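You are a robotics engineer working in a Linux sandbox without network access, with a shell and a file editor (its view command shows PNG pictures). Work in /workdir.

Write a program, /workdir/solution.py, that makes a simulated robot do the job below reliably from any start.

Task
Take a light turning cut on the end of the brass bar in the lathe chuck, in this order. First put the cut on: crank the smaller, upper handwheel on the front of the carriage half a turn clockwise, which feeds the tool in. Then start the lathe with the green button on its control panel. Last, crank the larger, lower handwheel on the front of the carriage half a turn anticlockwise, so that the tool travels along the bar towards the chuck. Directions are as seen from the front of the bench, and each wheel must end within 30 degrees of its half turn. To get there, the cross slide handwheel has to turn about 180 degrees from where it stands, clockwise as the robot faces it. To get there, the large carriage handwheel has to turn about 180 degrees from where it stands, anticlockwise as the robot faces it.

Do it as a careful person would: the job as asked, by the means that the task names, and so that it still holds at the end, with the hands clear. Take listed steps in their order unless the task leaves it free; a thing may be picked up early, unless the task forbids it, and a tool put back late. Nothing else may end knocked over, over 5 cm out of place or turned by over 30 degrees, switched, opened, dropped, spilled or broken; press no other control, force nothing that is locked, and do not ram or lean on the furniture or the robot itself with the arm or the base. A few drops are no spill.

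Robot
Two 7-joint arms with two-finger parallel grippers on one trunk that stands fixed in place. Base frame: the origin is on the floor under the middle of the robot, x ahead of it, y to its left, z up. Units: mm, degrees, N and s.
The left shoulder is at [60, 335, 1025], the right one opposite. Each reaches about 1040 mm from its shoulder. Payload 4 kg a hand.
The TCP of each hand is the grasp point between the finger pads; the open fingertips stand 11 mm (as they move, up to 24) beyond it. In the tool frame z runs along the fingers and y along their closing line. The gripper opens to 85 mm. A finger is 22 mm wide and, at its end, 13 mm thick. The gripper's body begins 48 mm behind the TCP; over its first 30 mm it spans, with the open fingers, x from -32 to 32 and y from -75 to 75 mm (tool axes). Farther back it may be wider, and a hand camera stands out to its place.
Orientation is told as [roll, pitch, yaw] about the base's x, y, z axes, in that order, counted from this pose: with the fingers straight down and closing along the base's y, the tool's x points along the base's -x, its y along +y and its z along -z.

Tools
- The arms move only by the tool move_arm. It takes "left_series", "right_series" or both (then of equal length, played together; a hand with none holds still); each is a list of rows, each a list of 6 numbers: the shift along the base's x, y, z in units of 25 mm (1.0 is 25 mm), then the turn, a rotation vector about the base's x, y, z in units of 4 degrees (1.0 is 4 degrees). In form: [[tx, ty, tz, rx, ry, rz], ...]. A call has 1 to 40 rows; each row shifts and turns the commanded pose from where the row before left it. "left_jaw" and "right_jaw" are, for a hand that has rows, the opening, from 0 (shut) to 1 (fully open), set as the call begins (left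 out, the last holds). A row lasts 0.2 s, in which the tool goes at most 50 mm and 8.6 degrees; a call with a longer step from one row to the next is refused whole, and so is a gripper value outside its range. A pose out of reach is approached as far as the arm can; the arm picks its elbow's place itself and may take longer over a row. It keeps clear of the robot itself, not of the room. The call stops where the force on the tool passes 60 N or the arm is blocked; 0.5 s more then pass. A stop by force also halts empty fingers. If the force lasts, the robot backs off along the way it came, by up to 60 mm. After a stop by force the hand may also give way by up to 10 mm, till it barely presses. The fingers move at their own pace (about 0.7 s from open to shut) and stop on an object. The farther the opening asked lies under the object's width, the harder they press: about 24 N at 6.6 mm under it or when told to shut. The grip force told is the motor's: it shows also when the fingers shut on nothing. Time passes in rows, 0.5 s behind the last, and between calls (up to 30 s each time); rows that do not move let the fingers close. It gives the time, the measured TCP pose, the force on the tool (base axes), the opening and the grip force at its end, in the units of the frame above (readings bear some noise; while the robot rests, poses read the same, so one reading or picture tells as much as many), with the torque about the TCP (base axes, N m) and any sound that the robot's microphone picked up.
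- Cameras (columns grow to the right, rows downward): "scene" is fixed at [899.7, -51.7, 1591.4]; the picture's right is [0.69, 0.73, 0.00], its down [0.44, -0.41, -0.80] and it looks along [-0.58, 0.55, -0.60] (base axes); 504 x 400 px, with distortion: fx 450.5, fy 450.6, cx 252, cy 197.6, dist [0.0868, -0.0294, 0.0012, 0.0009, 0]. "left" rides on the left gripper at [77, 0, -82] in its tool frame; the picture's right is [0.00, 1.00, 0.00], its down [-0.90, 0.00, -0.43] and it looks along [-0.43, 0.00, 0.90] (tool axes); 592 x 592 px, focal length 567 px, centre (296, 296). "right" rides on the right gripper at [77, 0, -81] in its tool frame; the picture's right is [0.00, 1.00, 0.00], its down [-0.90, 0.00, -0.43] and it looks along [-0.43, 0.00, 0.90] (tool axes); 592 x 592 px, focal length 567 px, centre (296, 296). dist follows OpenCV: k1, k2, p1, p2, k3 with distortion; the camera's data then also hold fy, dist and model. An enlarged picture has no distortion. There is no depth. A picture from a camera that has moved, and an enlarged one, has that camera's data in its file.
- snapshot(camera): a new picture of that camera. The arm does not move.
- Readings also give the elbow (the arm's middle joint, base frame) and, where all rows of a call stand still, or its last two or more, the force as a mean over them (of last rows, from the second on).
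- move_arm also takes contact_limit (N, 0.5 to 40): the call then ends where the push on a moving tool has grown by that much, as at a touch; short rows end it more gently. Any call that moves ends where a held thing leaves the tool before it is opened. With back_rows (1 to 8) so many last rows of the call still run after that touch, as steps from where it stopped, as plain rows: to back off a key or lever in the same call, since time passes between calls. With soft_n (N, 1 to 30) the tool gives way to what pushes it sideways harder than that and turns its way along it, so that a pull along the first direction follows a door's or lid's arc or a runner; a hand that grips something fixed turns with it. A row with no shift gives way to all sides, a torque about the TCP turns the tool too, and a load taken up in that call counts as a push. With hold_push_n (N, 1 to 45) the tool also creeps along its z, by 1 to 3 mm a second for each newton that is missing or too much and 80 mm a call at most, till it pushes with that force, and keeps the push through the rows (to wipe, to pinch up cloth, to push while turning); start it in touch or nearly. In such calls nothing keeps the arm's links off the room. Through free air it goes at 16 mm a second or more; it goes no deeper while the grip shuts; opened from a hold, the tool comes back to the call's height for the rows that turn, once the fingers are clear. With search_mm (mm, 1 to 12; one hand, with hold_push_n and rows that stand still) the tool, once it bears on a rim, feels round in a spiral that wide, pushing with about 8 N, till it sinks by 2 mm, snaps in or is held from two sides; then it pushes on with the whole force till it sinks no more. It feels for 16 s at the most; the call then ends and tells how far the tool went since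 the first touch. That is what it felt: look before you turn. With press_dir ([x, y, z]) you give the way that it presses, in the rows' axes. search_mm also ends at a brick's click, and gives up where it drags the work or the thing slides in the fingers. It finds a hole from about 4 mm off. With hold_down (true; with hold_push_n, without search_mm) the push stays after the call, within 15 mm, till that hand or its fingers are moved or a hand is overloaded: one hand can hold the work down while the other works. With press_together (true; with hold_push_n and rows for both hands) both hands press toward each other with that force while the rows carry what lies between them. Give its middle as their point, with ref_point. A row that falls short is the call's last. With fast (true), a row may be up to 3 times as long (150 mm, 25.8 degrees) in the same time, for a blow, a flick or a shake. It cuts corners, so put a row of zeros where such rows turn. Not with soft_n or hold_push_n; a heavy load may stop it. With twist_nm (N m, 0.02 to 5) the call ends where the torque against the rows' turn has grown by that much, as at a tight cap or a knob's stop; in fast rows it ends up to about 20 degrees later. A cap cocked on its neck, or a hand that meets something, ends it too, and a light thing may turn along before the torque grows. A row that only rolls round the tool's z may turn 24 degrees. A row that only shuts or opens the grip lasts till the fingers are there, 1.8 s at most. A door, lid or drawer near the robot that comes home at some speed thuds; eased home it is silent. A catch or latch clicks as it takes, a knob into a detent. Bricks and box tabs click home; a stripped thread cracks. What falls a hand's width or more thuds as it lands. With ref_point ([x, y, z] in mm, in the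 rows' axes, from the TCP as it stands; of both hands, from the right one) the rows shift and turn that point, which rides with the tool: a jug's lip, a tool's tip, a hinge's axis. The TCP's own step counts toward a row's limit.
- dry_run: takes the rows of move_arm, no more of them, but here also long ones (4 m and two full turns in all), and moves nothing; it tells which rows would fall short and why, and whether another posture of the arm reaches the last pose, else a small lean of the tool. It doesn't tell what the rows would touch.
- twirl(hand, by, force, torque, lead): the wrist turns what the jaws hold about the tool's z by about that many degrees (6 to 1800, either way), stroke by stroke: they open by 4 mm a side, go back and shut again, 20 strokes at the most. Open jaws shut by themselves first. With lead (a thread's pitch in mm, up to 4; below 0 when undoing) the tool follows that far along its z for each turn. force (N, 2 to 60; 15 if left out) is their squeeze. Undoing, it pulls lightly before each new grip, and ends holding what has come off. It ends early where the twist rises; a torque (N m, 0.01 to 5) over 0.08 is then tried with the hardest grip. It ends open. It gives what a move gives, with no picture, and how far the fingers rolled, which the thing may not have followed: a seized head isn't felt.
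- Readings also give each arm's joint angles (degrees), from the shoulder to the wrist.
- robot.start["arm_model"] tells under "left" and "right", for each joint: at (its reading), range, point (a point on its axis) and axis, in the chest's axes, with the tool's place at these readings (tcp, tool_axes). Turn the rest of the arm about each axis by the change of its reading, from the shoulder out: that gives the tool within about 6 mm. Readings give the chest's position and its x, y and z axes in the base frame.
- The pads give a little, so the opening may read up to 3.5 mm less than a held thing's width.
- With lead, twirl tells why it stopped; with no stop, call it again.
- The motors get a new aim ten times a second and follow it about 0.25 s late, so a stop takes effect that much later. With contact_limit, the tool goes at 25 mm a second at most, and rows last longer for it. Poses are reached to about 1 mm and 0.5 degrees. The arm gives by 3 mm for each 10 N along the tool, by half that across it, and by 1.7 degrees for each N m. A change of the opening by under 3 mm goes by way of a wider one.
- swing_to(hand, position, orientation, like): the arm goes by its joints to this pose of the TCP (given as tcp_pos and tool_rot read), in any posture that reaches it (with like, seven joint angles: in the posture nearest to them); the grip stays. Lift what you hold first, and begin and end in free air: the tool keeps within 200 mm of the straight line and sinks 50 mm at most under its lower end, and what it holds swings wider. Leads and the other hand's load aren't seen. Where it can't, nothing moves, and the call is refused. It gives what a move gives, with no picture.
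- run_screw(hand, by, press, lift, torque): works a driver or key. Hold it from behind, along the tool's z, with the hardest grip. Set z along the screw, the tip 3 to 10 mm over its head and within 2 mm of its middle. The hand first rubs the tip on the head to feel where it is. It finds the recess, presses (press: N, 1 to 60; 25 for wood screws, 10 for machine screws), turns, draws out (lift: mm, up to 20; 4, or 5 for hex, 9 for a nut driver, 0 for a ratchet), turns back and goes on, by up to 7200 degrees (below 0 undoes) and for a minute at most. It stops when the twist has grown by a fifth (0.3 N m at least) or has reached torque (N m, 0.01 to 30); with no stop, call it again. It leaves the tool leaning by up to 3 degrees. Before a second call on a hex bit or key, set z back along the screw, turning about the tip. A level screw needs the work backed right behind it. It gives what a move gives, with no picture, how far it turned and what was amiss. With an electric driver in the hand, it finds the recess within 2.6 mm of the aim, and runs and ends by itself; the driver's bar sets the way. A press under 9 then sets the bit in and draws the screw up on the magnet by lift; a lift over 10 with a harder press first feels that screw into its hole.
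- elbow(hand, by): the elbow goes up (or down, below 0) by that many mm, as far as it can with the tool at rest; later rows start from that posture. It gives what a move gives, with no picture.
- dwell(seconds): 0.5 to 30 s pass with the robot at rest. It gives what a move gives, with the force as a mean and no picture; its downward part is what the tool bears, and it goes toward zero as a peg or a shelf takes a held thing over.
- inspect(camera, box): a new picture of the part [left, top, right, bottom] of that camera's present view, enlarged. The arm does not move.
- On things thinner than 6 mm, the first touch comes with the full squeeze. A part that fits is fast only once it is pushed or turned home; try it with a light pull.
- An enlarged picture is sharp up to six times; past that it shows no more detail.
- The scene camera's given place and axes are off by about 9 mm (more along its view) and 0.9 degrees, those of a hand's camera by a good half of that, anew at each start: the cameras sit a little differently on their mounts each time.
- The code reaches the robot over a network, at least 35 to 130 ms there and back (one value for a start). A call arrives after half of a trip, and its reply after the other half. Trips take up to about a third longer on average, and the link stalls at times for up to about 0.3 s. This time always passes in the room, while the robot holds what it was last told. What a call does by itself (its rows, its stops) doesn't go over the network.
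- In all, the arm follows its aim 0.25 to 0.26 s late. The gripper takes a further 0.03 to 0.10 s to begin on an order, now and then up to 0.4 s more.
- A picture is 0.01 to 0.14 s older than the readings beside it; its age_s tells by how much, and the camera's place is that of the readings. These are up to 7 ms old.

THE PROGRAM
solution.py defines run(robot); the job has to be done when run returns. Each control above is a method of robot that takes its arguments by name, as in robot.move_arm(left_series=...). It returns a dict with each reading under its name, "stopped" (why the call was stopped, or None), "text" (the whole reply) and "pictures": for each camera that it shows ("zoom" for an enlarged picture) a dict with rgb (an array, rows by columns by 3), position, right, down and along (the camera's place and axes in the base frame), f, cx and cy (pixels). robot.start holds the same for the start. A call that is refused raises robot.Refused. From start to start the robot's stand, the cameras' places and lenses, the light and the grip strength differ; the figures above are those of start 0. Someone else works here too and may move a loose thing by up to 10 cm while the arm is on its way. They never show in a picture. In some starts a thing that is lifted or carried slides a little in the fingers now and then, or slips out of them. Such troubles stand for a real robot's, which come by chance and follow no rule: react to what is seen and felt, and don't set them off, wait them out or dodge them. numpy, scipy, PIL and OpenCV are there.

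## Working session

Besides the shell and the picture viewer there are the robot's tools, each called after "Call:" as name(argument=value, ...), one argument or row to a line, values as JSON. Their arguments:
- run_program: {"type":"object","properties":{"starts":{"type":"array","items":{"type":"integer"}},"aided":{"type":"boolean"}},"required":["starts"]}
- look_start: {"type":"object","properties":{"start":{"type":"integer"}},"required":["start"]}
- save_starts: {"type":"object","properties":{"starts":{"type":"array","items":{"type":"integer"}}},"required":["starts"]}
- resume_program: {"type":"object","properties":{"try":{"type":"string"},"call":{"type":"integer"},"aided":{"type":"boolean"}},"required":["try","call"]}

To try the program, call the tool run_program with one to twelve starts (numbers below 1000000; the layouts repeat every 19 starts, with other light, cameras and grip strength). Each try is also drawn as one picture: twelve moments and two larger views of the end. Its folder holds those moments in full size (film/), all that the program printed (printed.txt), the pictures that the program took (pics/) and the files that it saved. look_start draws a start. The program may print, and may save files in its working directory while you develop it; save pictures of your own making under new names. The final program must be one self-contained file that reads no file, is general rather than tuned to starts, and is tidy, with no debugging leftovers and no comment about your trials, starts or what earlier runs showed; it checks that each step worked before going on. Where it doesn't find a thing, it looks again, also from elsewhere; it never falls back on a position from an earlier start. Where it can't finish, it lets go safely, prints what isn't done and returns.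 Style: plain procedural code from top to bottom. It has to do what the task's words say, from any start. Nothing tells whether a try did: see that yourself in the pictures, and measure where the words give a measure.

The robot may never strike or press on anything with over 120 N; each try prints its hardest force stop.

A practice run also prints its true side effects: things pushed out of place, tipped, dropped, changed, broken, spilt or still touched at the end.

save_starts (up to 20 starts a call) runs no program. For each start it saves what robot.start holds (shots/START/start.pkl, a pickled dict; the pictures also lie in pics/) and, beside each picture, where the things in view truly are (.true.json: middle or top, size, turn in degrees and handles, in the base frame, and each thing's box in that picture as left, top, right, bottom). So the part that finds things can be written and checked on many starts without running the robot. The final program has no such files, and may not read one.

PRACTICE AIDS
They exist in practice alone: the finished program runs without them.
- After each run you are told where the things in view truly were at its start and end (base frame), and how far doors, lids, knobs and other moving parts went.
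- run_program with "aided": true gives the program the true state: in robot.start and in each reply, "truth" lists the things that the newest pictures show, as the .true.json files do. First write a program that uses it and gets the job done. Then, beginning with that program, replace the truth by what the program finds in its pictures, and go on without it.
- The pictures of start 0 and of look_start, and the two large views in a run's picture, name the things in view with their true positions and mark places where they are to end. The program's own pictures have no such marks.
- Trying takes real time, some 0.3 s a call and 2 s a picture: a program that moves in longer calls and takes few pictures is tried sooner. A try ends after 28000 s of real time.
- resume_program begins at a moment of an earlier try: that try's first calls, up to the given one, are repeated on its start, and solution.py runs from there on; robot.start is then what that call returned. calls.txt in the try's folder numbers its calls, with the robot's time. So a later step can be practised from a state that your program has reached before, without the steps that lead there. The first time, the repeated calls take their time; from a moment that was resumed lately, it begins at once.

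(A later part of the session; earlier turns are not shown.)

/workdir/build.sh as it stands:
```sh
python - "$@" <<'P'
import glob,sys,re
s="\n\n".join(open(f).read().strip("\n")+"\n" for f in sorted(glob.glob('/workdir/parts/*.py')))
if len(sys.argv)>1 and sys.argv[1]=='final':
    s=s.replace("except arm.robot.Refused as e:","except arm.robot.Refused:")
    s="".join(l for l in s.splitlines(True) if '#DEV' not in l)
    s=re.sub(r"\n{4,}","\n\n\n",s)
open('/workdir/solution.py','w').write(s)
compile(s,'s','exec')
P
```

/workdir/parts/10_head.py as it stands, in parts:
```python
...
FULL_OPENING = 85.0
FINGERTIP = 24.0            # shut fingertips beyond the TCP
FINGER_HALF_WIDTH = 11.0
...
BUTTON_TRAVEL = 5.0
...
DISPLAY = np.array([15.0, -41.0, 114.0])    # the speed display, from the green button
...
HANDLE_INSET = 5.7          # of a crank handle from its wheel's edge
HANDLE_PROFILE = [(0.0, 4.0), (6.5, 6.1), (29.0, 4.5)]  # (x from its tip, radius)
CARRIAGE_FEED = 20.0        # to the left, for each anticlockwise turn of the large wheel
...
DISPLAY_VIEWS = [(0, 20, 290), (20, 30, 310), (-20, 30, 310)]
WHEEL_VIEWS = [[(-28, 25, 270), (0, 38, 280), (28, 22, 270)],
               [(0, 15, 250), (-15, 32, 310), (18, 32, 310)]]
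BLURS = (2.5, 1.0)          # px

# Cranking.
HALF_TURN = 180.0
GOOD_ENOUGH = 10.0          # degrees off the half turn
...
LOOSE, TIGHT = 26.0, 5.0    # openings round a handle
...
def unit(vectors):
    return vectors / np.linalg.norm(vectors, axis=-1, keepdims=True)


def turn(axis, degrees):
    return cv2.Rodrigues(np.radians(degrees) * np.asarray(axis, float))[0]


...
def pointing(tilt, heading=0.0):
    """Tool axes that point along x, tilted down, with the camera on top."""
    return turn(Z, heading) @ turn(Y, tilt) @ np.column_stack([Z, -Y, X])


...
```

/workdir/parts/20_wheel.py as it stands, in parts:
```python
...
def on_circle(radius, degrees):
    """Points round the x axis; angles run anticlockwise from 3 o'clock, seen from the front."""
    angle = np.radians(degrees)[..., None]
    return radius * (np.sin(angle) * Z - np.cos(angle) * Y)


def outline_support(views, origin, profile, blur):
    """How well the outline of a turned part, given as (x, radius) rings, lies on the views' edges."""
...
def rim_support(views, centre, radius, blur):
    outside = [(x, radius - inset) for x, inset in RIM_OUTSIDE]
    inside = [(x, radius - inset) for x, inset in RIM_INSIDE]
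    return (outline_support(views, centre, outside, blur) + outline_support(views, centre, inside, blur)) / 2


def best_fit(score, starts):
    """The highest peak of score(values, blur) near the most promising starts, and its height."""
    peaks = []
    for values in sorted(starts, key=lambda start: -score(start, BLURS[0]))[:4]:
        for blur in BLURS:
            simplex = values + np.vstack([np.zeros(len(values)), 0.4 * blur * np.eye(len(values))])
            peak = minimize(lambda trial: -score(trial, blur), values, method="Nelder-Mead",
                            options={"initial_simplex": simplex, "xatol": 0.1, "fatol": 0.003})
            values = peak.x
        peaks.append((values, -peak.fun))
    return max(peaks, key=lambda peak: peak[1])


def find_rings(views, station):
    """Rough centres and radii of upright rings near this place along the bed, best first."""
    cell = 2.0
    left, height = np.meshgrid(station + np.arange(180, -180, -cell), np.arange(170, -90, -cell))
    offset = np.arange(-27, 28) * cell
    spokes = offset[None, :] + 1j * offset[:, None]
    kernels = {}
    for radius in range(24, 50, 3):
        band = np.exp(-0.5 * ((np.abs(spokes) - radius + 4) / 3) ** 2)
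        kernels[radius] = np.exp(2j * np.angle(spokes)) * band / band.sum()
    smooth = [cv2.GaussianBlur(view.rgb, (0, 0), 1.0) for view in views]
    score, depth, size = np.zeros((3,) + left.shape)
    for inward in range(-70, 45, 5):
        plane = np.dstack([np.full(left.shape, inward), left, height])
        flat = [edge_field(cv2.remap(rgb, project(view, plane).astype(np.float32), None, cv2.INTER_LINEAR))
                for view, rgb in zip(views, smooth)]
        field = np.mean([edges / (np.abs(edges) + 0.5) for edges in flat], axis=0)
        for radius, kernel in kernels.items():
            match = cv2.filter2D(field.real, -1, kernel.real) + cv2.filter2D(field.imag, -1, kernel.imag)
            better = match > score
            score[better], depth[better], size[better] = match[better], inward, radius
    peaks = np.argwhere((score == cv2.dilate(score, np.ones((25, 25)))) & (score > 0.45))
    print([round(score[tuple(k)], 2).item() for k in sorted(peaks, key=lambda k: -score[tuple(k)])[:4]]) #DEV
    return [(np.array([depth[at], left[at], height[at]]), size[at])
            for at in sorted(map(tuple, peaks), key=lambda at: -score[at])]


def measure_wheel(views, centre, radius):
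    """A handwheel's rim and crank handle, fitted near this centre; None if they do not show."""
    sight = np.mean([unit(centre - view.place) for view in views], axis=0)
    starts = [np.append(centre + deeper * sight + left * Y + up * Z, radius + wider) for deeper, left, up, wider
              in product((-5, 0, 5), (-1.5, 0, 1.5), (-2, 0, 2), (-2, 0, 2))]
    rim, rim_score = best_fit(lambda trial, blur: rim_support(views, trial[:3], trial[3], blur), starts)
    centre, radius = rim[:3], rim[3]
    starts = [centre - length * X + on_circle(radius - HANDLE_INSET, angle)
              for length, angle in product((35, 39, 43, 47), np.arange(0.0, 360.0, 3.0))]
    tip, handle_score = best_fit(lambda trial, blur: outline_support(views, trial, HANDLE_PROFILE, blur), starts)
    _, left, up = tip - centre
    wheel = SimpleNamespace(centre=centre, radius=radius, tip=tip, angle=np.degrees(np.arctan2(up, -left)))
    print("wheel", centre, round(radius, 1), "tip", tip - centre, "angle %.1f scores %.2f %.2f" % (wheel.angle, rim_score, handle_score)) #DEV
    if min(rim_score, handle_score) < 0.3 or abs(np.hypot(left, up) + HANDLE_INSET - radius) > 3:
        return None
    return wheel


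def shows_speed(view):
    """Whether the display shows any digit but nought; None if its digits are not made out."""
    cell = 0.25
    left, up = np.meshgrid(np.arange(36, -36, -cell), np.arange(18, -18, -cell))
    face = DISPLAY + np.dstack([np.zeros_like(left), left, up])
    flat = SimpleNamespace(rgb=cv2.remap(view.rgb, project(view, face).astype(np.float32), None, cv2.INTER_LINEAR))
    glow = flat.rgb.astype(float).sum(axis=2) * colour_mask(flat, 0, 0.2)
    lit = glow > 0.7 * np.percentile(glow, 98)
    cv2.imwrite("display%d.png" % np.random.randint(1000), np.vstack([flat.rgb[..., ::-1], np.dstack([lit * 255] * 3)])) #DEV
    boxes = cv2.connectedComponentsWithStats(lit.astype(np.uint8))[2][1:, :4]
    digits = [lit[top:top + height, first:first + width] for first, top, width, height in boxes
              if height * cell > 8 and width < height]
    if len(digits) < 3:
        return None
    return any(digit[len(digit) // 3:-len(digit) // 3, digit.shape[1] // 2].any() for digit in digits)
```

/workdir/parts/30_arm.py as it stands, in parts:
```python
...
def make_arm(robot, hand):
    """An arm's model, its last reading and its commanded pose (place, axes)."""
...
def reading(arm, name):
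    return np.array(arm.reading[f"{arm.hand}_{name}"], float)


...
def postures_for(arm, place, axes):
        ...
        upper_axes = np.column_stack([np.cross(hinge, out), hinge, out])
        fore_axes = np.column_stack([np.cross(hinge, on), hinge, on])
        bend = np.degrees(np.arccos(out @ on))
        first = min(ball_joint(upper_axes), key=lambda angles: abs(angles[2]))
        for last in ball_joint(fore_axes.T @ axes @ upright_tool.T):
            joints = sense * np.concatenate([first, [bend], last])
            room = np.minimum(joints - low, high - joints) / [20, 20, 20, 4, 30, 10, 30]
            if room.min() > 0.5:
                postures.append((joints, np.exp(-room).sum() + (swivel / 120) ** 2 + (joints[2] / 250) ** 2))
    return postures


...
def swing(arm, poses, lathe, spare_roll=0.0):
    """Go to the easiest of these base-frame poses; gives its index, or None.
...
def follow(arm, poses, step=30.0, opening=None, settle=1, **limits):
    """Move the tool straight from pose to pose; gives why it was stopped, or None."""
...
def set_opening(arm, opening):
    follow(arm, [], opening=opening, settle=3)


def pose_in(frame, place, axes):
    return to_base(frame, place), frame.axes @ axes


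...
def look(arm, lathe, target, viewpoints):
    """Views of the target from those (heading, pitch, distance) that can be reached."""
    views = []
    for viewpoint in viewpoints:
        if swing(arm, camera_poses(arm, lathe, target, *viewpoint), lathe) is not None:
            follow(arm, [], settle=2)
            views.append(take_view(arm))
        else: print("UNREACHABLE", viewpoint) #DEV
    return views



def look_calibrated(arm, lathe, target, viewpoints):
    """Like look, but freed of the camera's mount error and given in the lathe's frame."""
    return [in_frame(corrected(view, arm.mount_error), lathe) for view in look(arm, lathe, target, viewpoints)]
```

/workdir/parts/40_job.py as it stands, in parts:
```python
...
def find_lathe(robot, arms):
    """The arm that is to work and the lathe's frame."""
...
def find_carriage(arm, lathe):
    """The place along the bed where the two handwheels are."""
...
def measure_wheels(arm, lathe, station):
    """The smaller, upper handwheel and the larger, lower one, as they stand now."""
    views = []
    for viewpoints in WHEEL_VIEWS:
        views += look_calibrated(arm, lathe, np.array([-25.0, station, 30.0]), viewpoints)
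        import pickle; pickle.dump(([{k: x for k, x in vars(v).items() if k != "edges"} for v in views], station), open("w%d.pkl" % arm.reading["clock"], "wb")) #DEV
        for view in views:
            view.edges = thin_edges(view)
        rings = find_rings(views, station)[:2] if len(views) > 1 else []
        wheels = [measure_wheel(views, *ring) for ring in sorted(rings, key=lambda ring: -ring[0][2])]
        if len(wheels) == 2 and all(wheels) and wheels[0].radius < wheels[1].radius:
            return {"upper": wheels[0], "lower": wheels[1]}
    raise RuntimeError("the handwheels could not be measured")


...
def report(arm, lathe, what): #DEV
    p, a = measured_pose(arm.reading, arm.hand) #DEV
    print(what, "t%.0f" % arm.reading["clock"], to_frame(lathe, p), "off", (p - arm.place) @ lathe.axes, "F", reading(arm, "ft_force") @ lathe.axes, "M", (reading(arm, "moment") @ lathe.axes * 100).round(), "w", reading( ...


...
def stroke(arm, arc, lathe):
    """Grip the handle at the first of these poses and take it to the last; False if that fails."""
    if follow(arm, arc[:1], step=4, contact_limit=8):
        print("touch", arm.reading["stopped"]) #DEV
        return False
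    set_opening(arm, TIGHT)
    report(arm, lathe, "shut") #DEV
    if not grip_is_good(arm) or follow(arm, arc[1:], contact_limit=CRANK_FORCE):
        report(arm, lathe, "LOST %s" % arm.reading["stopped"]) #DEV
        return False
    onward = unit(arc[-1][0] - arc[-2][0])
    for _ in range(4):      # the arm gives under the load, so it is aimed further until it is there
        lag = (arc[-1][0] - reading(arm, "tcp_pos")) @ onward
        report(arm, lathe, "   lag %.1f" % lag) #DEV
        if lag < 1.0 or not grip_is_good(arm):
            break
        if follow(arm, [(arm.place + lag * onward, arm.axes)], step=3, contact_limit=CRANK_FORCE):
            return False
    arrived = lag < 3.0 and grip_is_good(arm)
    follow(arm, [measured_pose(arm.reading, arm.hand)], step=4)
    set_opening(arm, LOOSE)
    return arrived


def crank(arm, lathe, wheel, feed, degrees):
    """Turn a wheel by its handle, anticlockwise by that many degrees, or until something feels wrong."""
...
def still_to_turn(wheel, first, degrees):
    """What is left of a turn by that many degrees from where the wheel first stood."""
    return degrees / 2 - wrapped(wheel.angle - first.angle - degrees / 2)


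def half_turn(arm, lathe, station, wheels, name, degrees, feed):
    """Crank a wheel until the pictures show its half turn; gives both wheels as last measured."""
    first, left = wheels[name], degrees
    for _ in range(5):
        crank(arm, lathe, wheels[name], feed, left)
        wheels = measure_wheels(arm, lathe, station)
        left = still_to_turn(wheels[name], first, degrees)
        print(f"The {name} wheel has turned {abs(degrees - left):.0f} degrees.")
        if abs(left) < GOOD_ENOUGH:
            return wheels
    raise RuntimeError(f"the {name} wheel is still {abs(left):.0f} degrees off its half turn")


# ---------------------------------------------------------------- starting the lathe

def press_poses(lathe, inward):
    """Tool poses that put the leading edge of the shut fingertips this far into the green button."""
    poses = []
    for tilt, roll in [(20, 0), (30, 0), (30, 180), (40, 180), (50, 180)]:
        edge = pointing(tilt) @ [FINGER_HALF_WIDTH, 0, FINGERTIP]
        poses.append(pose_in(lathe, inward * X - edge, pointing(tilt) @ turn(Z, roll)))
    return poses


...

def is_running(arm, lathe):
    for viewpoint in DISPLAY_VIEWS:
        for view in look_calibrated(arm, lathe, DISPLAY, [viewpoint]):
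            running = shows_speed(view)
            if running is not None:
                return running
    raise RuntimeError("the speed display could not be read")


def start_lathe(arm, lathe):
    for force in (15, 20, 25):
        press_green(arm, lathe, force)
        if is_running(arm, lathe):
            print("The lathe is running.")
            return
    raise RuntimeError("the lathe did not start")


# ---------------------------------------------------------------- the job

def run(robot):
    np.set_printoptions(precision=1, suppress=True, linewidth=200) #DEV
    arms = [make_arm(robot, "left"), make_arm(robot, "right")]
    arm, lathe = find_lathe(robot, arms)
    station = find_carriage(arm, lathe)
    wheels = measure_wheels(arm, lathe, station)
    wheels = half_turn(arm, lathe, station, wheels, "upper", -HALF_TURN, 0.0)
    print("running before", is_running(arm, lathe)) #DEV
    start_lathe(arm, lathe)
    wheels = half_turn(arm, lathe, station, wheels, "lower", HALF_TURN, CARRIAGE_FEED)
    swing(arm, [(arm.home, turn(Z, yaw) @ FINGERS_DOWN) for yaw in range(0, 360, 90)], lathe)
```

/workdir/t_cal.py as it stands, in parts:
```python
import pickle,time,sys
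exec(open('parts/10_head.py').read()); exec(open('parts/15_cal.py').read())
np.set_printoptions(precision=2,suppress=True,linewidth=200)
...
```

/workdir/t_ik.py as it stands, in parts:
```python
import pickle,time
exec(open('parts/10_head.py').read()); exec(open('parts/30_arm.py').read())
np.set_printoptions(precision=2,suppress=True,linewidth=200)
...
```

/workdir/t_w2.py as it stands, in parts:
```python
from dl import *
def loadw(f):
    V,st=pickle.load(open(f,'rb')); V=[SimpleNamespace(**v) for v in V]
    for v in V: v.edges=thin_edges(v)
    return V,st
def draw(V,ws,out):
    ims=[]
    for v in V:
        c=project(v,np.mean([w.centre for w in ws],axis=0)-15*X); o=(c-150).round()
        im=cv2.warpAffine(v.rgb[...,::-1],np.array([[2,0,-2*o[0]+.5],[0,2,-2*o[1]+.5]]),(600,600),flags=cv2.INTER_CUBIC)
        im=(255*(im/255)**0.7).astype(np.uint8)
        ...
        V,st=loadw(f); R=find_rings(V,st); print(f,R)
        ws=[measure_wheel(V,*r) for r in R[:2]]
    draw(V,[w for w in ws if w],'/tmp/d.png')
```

```bash
cd /workdir && python - <<'E'
p='parts/10_head.py'
s=open(p).read()
s=s.replace('''BLURS = (2.5, 1.0)          # px
''','''WHEEL_FITS = (0.48, 0.3)    # how well the outlines must fit after each of these rounds
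BLURS = (2.5, 1.0)          # px
''')
open(p,'w').write(s)

p='parts/20_wheel.py'
s=open(p).read()
a=s.index("def best_fit"); b=s.index("def find_rings")
s=s[:a]+'''def best_fit(score, groups):
    """Climb score(values, blur) from the best start of each group; gives the highest peak and its score."""
    peaks = []
    for starts in groups:
        values = max(starts, key=lambda start: score(start, BLURS[0]))
        for blur in BLURS:
            simplex = values + np.vstack([np.zeros(len(values)), 0.4 * blur * np.eye(len(values))])
            peak = minimize(lambda trial: -score(trial, blur), values, method="Nelder-Mead",
                            options={"initial_simplex": simplex, "xatol": 0.1, "fatol": 0.003})
            values = peak.x
        peaks.append((values, -peak.fun))
    return max(peaks, key=lambda peak: peak[1])


'''+s[b:]
a=s.index("def measure_wheel"); b=s.index("def shows_speed")
s=s[:a]+'''def measure_wheel(views, centre, radius, least_fit):
    """A handwheel's rim and crank handle, fitted near this centre; None if they fit too poorly."""
    sight = np.mean([unit(centre - view.place) for view in views], axis=0)
    groups = [[np.append(centre + deeper * sight + left * Y + up * Z, radius + wider)
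               for deeper, left, up in product((-8, -4, 0, 4, 8), (-2, 0, 2), (-6, -4, -2, 0, 2, 4, 6))]
              for wider in (-1.5, 0, 1.5, 3, 4.5)]
    rim, rim_fit = best_fit(lambda trial, blur: rim_support(views, trial[:3], trial[3], blur), groups)
    centre, radius = rim[:3], rim[3]
    groups = [[centre - length * X + on_circle(radius - HANDLE_INSET, angle)
               for length, angle in product((35, 39, 43, 47), sector)]
              for sector in np.arange(0.0, 360.0, 3.0).reshape(6, -1)]
    tip, handle_fit = best_fit(lambda trial, blur: outline_support(views, trial, HANDLE_PROFILE, blur), groups)
    _, left, up = tip - centre
    wheel = SimpleNamespace(centre=centre, radius=radius, tip=tip, angle=np.degrees(np.arctan2(up, -left)))
    print("wheel", centre, round(radius, 1), "tip", tip - centre, "angle %.1f scores %.2f %.2f" % (wheel.angle, rim_fit, handle_fit)) #DEV
    if min(rim_fit, handle_fit) < least_fit or abs(np.hypot(left, up) + HANDLE_INSET - radius) > 3:
        return None
    return wheel


'''+s[b:]
s=s.replace("np.dstack([lit * 255] * 3)])) #DEV","np.dstack([lit * 255] * 3)]).astype(np.uint8)) #DEV")
open(p,'w').write(s)

p='parts/30_arm.py'
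s=open(p).read()
s=s.replace('''                postures.append((joints, np.exp(-room).sum() + (swivel / 120) ** 2 + (joints[2] / 250) ** 2))
''','''                straight_wrist = 0.4 * np.exp(-(joints[5] / 15) ** 2)
                postures.append((joints, np.exp(-room).sum() + (swivel / 70) ** 2 + straight_wrist))
''')
s=s.replace('''            follow(arm, [], settle=2)
            views.append''','''            set_opening(arm, FULL_OPENING)
            views.append''')
open(p,'w').write(s)

p='parts/40_job.py'
s=open(p).read()
s=s.replace("    for viewpoints in WHEEL_VIEWS:\n","    for viewpoints, least_fit in zip(WHEEL_VIEWS, WHEEL_FITS):\n")
s=s.replace("wheels = [measure_wheel(views, *ring) for ring in sorted(rings, key=lambda ring: -ring[0][2])]",
 "wheels = [measure_wheel(views, centre, radius, least_fit)\n                  for centre, radius in sorted(rings, key=lambda ring: -ring[0][2])]")
s=s.replace("    for _ in range(4):      # the arm","    for _ in range(5):      # the arm")
s=s.replace("if lag < 1.0 or not","if lag < 1.2 or not").replace("arm.place + lag * onward","arm.place + 0.8 * lag * onward")
a=s.index("def half_turn"); b=s.index("# ---------------------------------------------------------------- starting")
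s=s[:a]+'''def crank_to(arm, lathe, station, wheels, name, first, degrees, feed=0.0):
    """Crank a wheel until the pictures show it turned that far; gives both wheels as last measured."""
    for _ in range(5):
        crank(arm, lathe, wheels[name], feed, still_to_turn(wheels[name], first[name], degrees))
        wheels = measure_wheels(arm, lathe, station)
        left = still_to_turn(wheels[name], first[name], degrees)
        print(f"The {name} wheel has turned {abs(degrees - left):.0f} degrees.")
        if abs(left) < GOOD_ENOUGH:
            return wheels
    raise RuntimeError(f"the {name} wheel is still {abs(left):.0f} degrees off its half turn")


'''+s[b:]
a=s.index("def press_poses"); b=s.index("def is_running")
s=s[:a]+'''def press_poses(lathe, inward, back=0.0):
    """Tool poses that put the leading edge of the shut fingertips this far into the green button."""
    poses = []
    for tilt, roll in [(25, 0), (35, 0), (45, 0), (50, 180)]:
        edge = pointing(tilt) @ [FINGER_HALF_WIDTH, 0, FINGERTIP + back]
        poses.append(pose_in(lathe, inward * X - edge, pointing(tilt) @ turn(Z, roll)))
    return poses


def press_green(arm, lathe, force):
    """Press the green button with the shut fingers, up to this force, and come away again."""
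    clear, near = press_poses(lathe, -10, back=110), press_poses(lathe, -10)
    way = swing(arm, clear, lathe)
    if way is None or follow(arm, [near[way]], step=15, opening=0):
        raise RuntimeError("the green button could not be reached")
    report(arm, lathe, "before %d" % way) #DEV
    follow(arm, [press_poses(lathe, BUTTON_TRAVEL + 10)[way]], step=1.5, contact_limit=force)
    report(arm, lathe, "pressed %s" % ("click" in arm.reading["text"])) #DEV
    if follow(arm, [near[way], clear[way]], step=15):
        raise RuntimeError("the hand could not be drawn clear")


'''+s[b:]
a=s.index("def run(robot)")
s=s[:a]+'''def run(robot):
    np.set_printoptions(precision=1, suppress=True, linewidth=200) #DEV
    to_do = ["putting the cut on", "starting the lathe", "feeding the carriage"]
    arm = None
    try:
        arm, lathe = find_lathe(robot, [make_arm(robot, "left"), make_arm(robot, "right")])
        station = find_carriage(arm, lathe)
        first = measure_wheels(arm, lathe, station)

        wheels = crank_to(arm, lathe, station, first, "upper", first, -HALF_TURN)
        to_do.remove("putting the cut on")
        start_lathe(arm, lathe)
        to_do.remove("starting the lathe")
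        wheels = crank_to(arm, lathe, station, wheels, "lower", first, HALF_TURN, CARRIAGE_FEED)
        to_do.remove("feeding the carriage")

        if abs(still_to_turn(wheels["upper"], first["upper"], -HALF_TURN)) > 2 * GOOD_ENOUGH:
            to_do.append("keeping the cut on")
            raise RuntimeError("the upper wheel has moved again")
        print("The cut is taken.")
    except (RuntimeError, robot.Refused) as trouble:
        print(f"Stopped because {trouble}. Not done: {', '.join(to_do)}.")
    if arm is not None:
        set_opening(arm, LOOSE)
        follow(arm, [(arm.place - 80 * arm.axes[:, 2], arm.axes)])
'''
open(p,'w').write(s)
E
sed -i 's/ws=\[measure_wheel(V,\*r) for/ws=[measure_wheel(V,*r,0.3) for/' t_w2.py; sh build.sh; time python t_w2.py runs/013_start*/w*.pkl | grep -v '^\[0'; python mont.py /tmp/m.png 3 runs/013_start*/display*.png
```

```text
runs/013_start0/w145.pkl [(array([ -35., -350.,   64.]), np.float64(27.0)), (array([  -5., -338.,  -12.]), np.float64(36.0))]
wheel [ -36.6 -350.4   65.3] 29.8 tip [-38.8  24.   -1.3] angle -176.9 scores 0.64 0.72
wheel [  -2.7 -337.   -14.7] 39.7 tip [-44.5   0.   34.1] angle 90.0 scores 0.63 0.72
runs/013_start0/w67.pkl [(array([  -5., -338.,  -16.]), np.float64(39.0)), (array([ -35., -350.,   66.]), np.float64(27.0))]
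wheel [  -2.  -337.1  -14.9] 39.8 tip [-44.4  -0.2  33.9] angle 89.7 scores 0.66 0.68
wheel [ -35.8 -350.5   65.1] 29.9 tip [-39.1 -24.    0. ] angle 0.0 scores 0.68 0.74
runs/013_start1/w134.pkl [(array([ -35., -351.,   66.]), np.float64(27.0)), (array([  -5., -337.,  -12.]), np.float64(36.0))]
wheel [ -36.6 -350.7   65.6] 29.8 tip [-39.4  23.7   3.7] angle 171.1 scores 0.59 0.60
wheel [  -2.4 -337.3  -14.7] 39.8 tip [-44.9   0.1  34.4] angle 90.1 scores 0.57 0.64
runs/013_start1/w240.pkl [(array([ -35., -341.,   66.]), np.float64(27.0)), (array([  -5., -329.,  -12.]), np.float64(36.0))]
wheel [ -36.2 -340.8   65.5] 29.9 tip [-39.3  23.8   3.6] angle 171.3 scores 0.63 0.55
wheel [  -2.6 -327.2  -14.5] 39.9 tip [-46.3   0.5 -31.8] angle -90.9 scores 0.53 0.38
runs/013_start1/w56.pkl [(array([ -35., -351.,   66.]), np.float64(27.0)), (array([ -10., -337.,  -14.]), np.float64(39.0))]
wheel [ -36.3 -350.7   65.5] 29.8 tip [-39. -24.   0.] angle 0.1 scores 0.62 0.63
wheel [  -2.1 -337.2  -14.8] 39.8 tip [-44.8  -0.3  34.2] angle 89.5 scores 0.60 0.67
runs/013_start2/w59.pkl [(array([ -35., -350.,   66.]), np.float64(27.0)), (array([  -5., -338.,  -18.]), np.float64(39.0))]
wheel [ -35.9 -349.9   65.4] 29.7 tip [-38.8 -23.8   0.2] angle 0.5 scores 0.62 0.62
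wheel [  -2.2 -337.   -14.4] 39.6 tip [-44.2   0.   33.9] angle 90.1 scores 0.60 0.71
runs/013_start2/w82.pkl [(array([ -35., -350.,   66.]), np.float64(27.0)), (array([ -10., -338.,  -14.]), np.float64(39.0))]
wheel [ -36.  -349.9   65.3] 29.7 tip [-38.9 -23.8   0.3] angle 0.6 scores 0.59 0.63
wheel [  -2.3 -336.9  -14.4] 39.7 tip [-44.1  -0.   34. ] angle 90.0 scores 0.58 0.66
real	1m44.405s
user	1m39.223s
sys	0m1.984s
```

View /tmp/m.png

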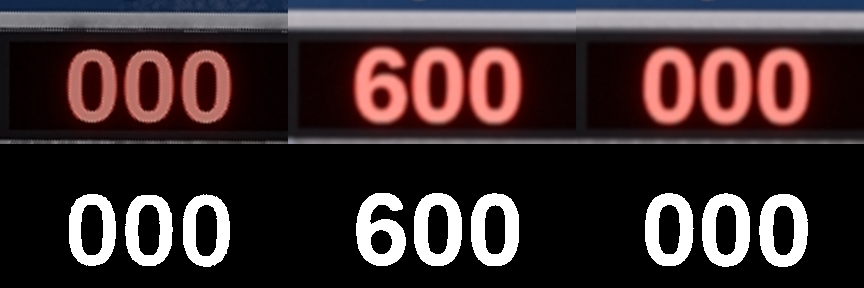

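```bash
cd /workdir && python - <<'E'
p='parts/40_job.py'
s=open(p).read()
s=s.replace('''    """Press the green button with the shut fingers, up to this force, and come away again."""''','''    """Press the green button with the shut fingers, up to this force; gives whether it clicked."""''')
s=s.replace('''    report(arm, lathe, "pressed %s" % ("click" in arm.reading["text"])) #DEV
''','''    clicked = "click" in arm.reading["text"]
    report(arm, lathe, "pressed %s" % clicked) #DEV
''')
s=s.replace('''step=15):
        raise RuntimeError("the hand could not be drawn clear")
''','''step=15):
        raise RuntimeError("the hand could not be drawn clear")
    return clicked
''')
a=s.index("def is_running"); b=s.index("# ---------------------------------------------------------------- the job")
s=s[:a]+'''def is_running(arm, lathe):
    """Whether the display shows a speed; None if it cannot be read from anywhere."""
    for viewpoint in DISPLAY_VIEWS:
        for view in look_calibrated(arm, lathe, DISPLAY, [viewpoint]):
            running = shows_speed(view)
            if running is not None:
                return running
    return None


def start_lathe(arm, lathe):
    for force in (15, 20, 25):
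        clicked = press_green(arm, lathe, force)
        running = is_running(arm, lathe)
        if running or (running is None and clicked):
            print("The lathe is running." if running else "The green button has clicked in.")
            return
    raise RuntimeError("the lathe did not start")


'''+s[b:]
open(p,'w').write(s)
E
sh build.sh
```

```text
(no output)
```

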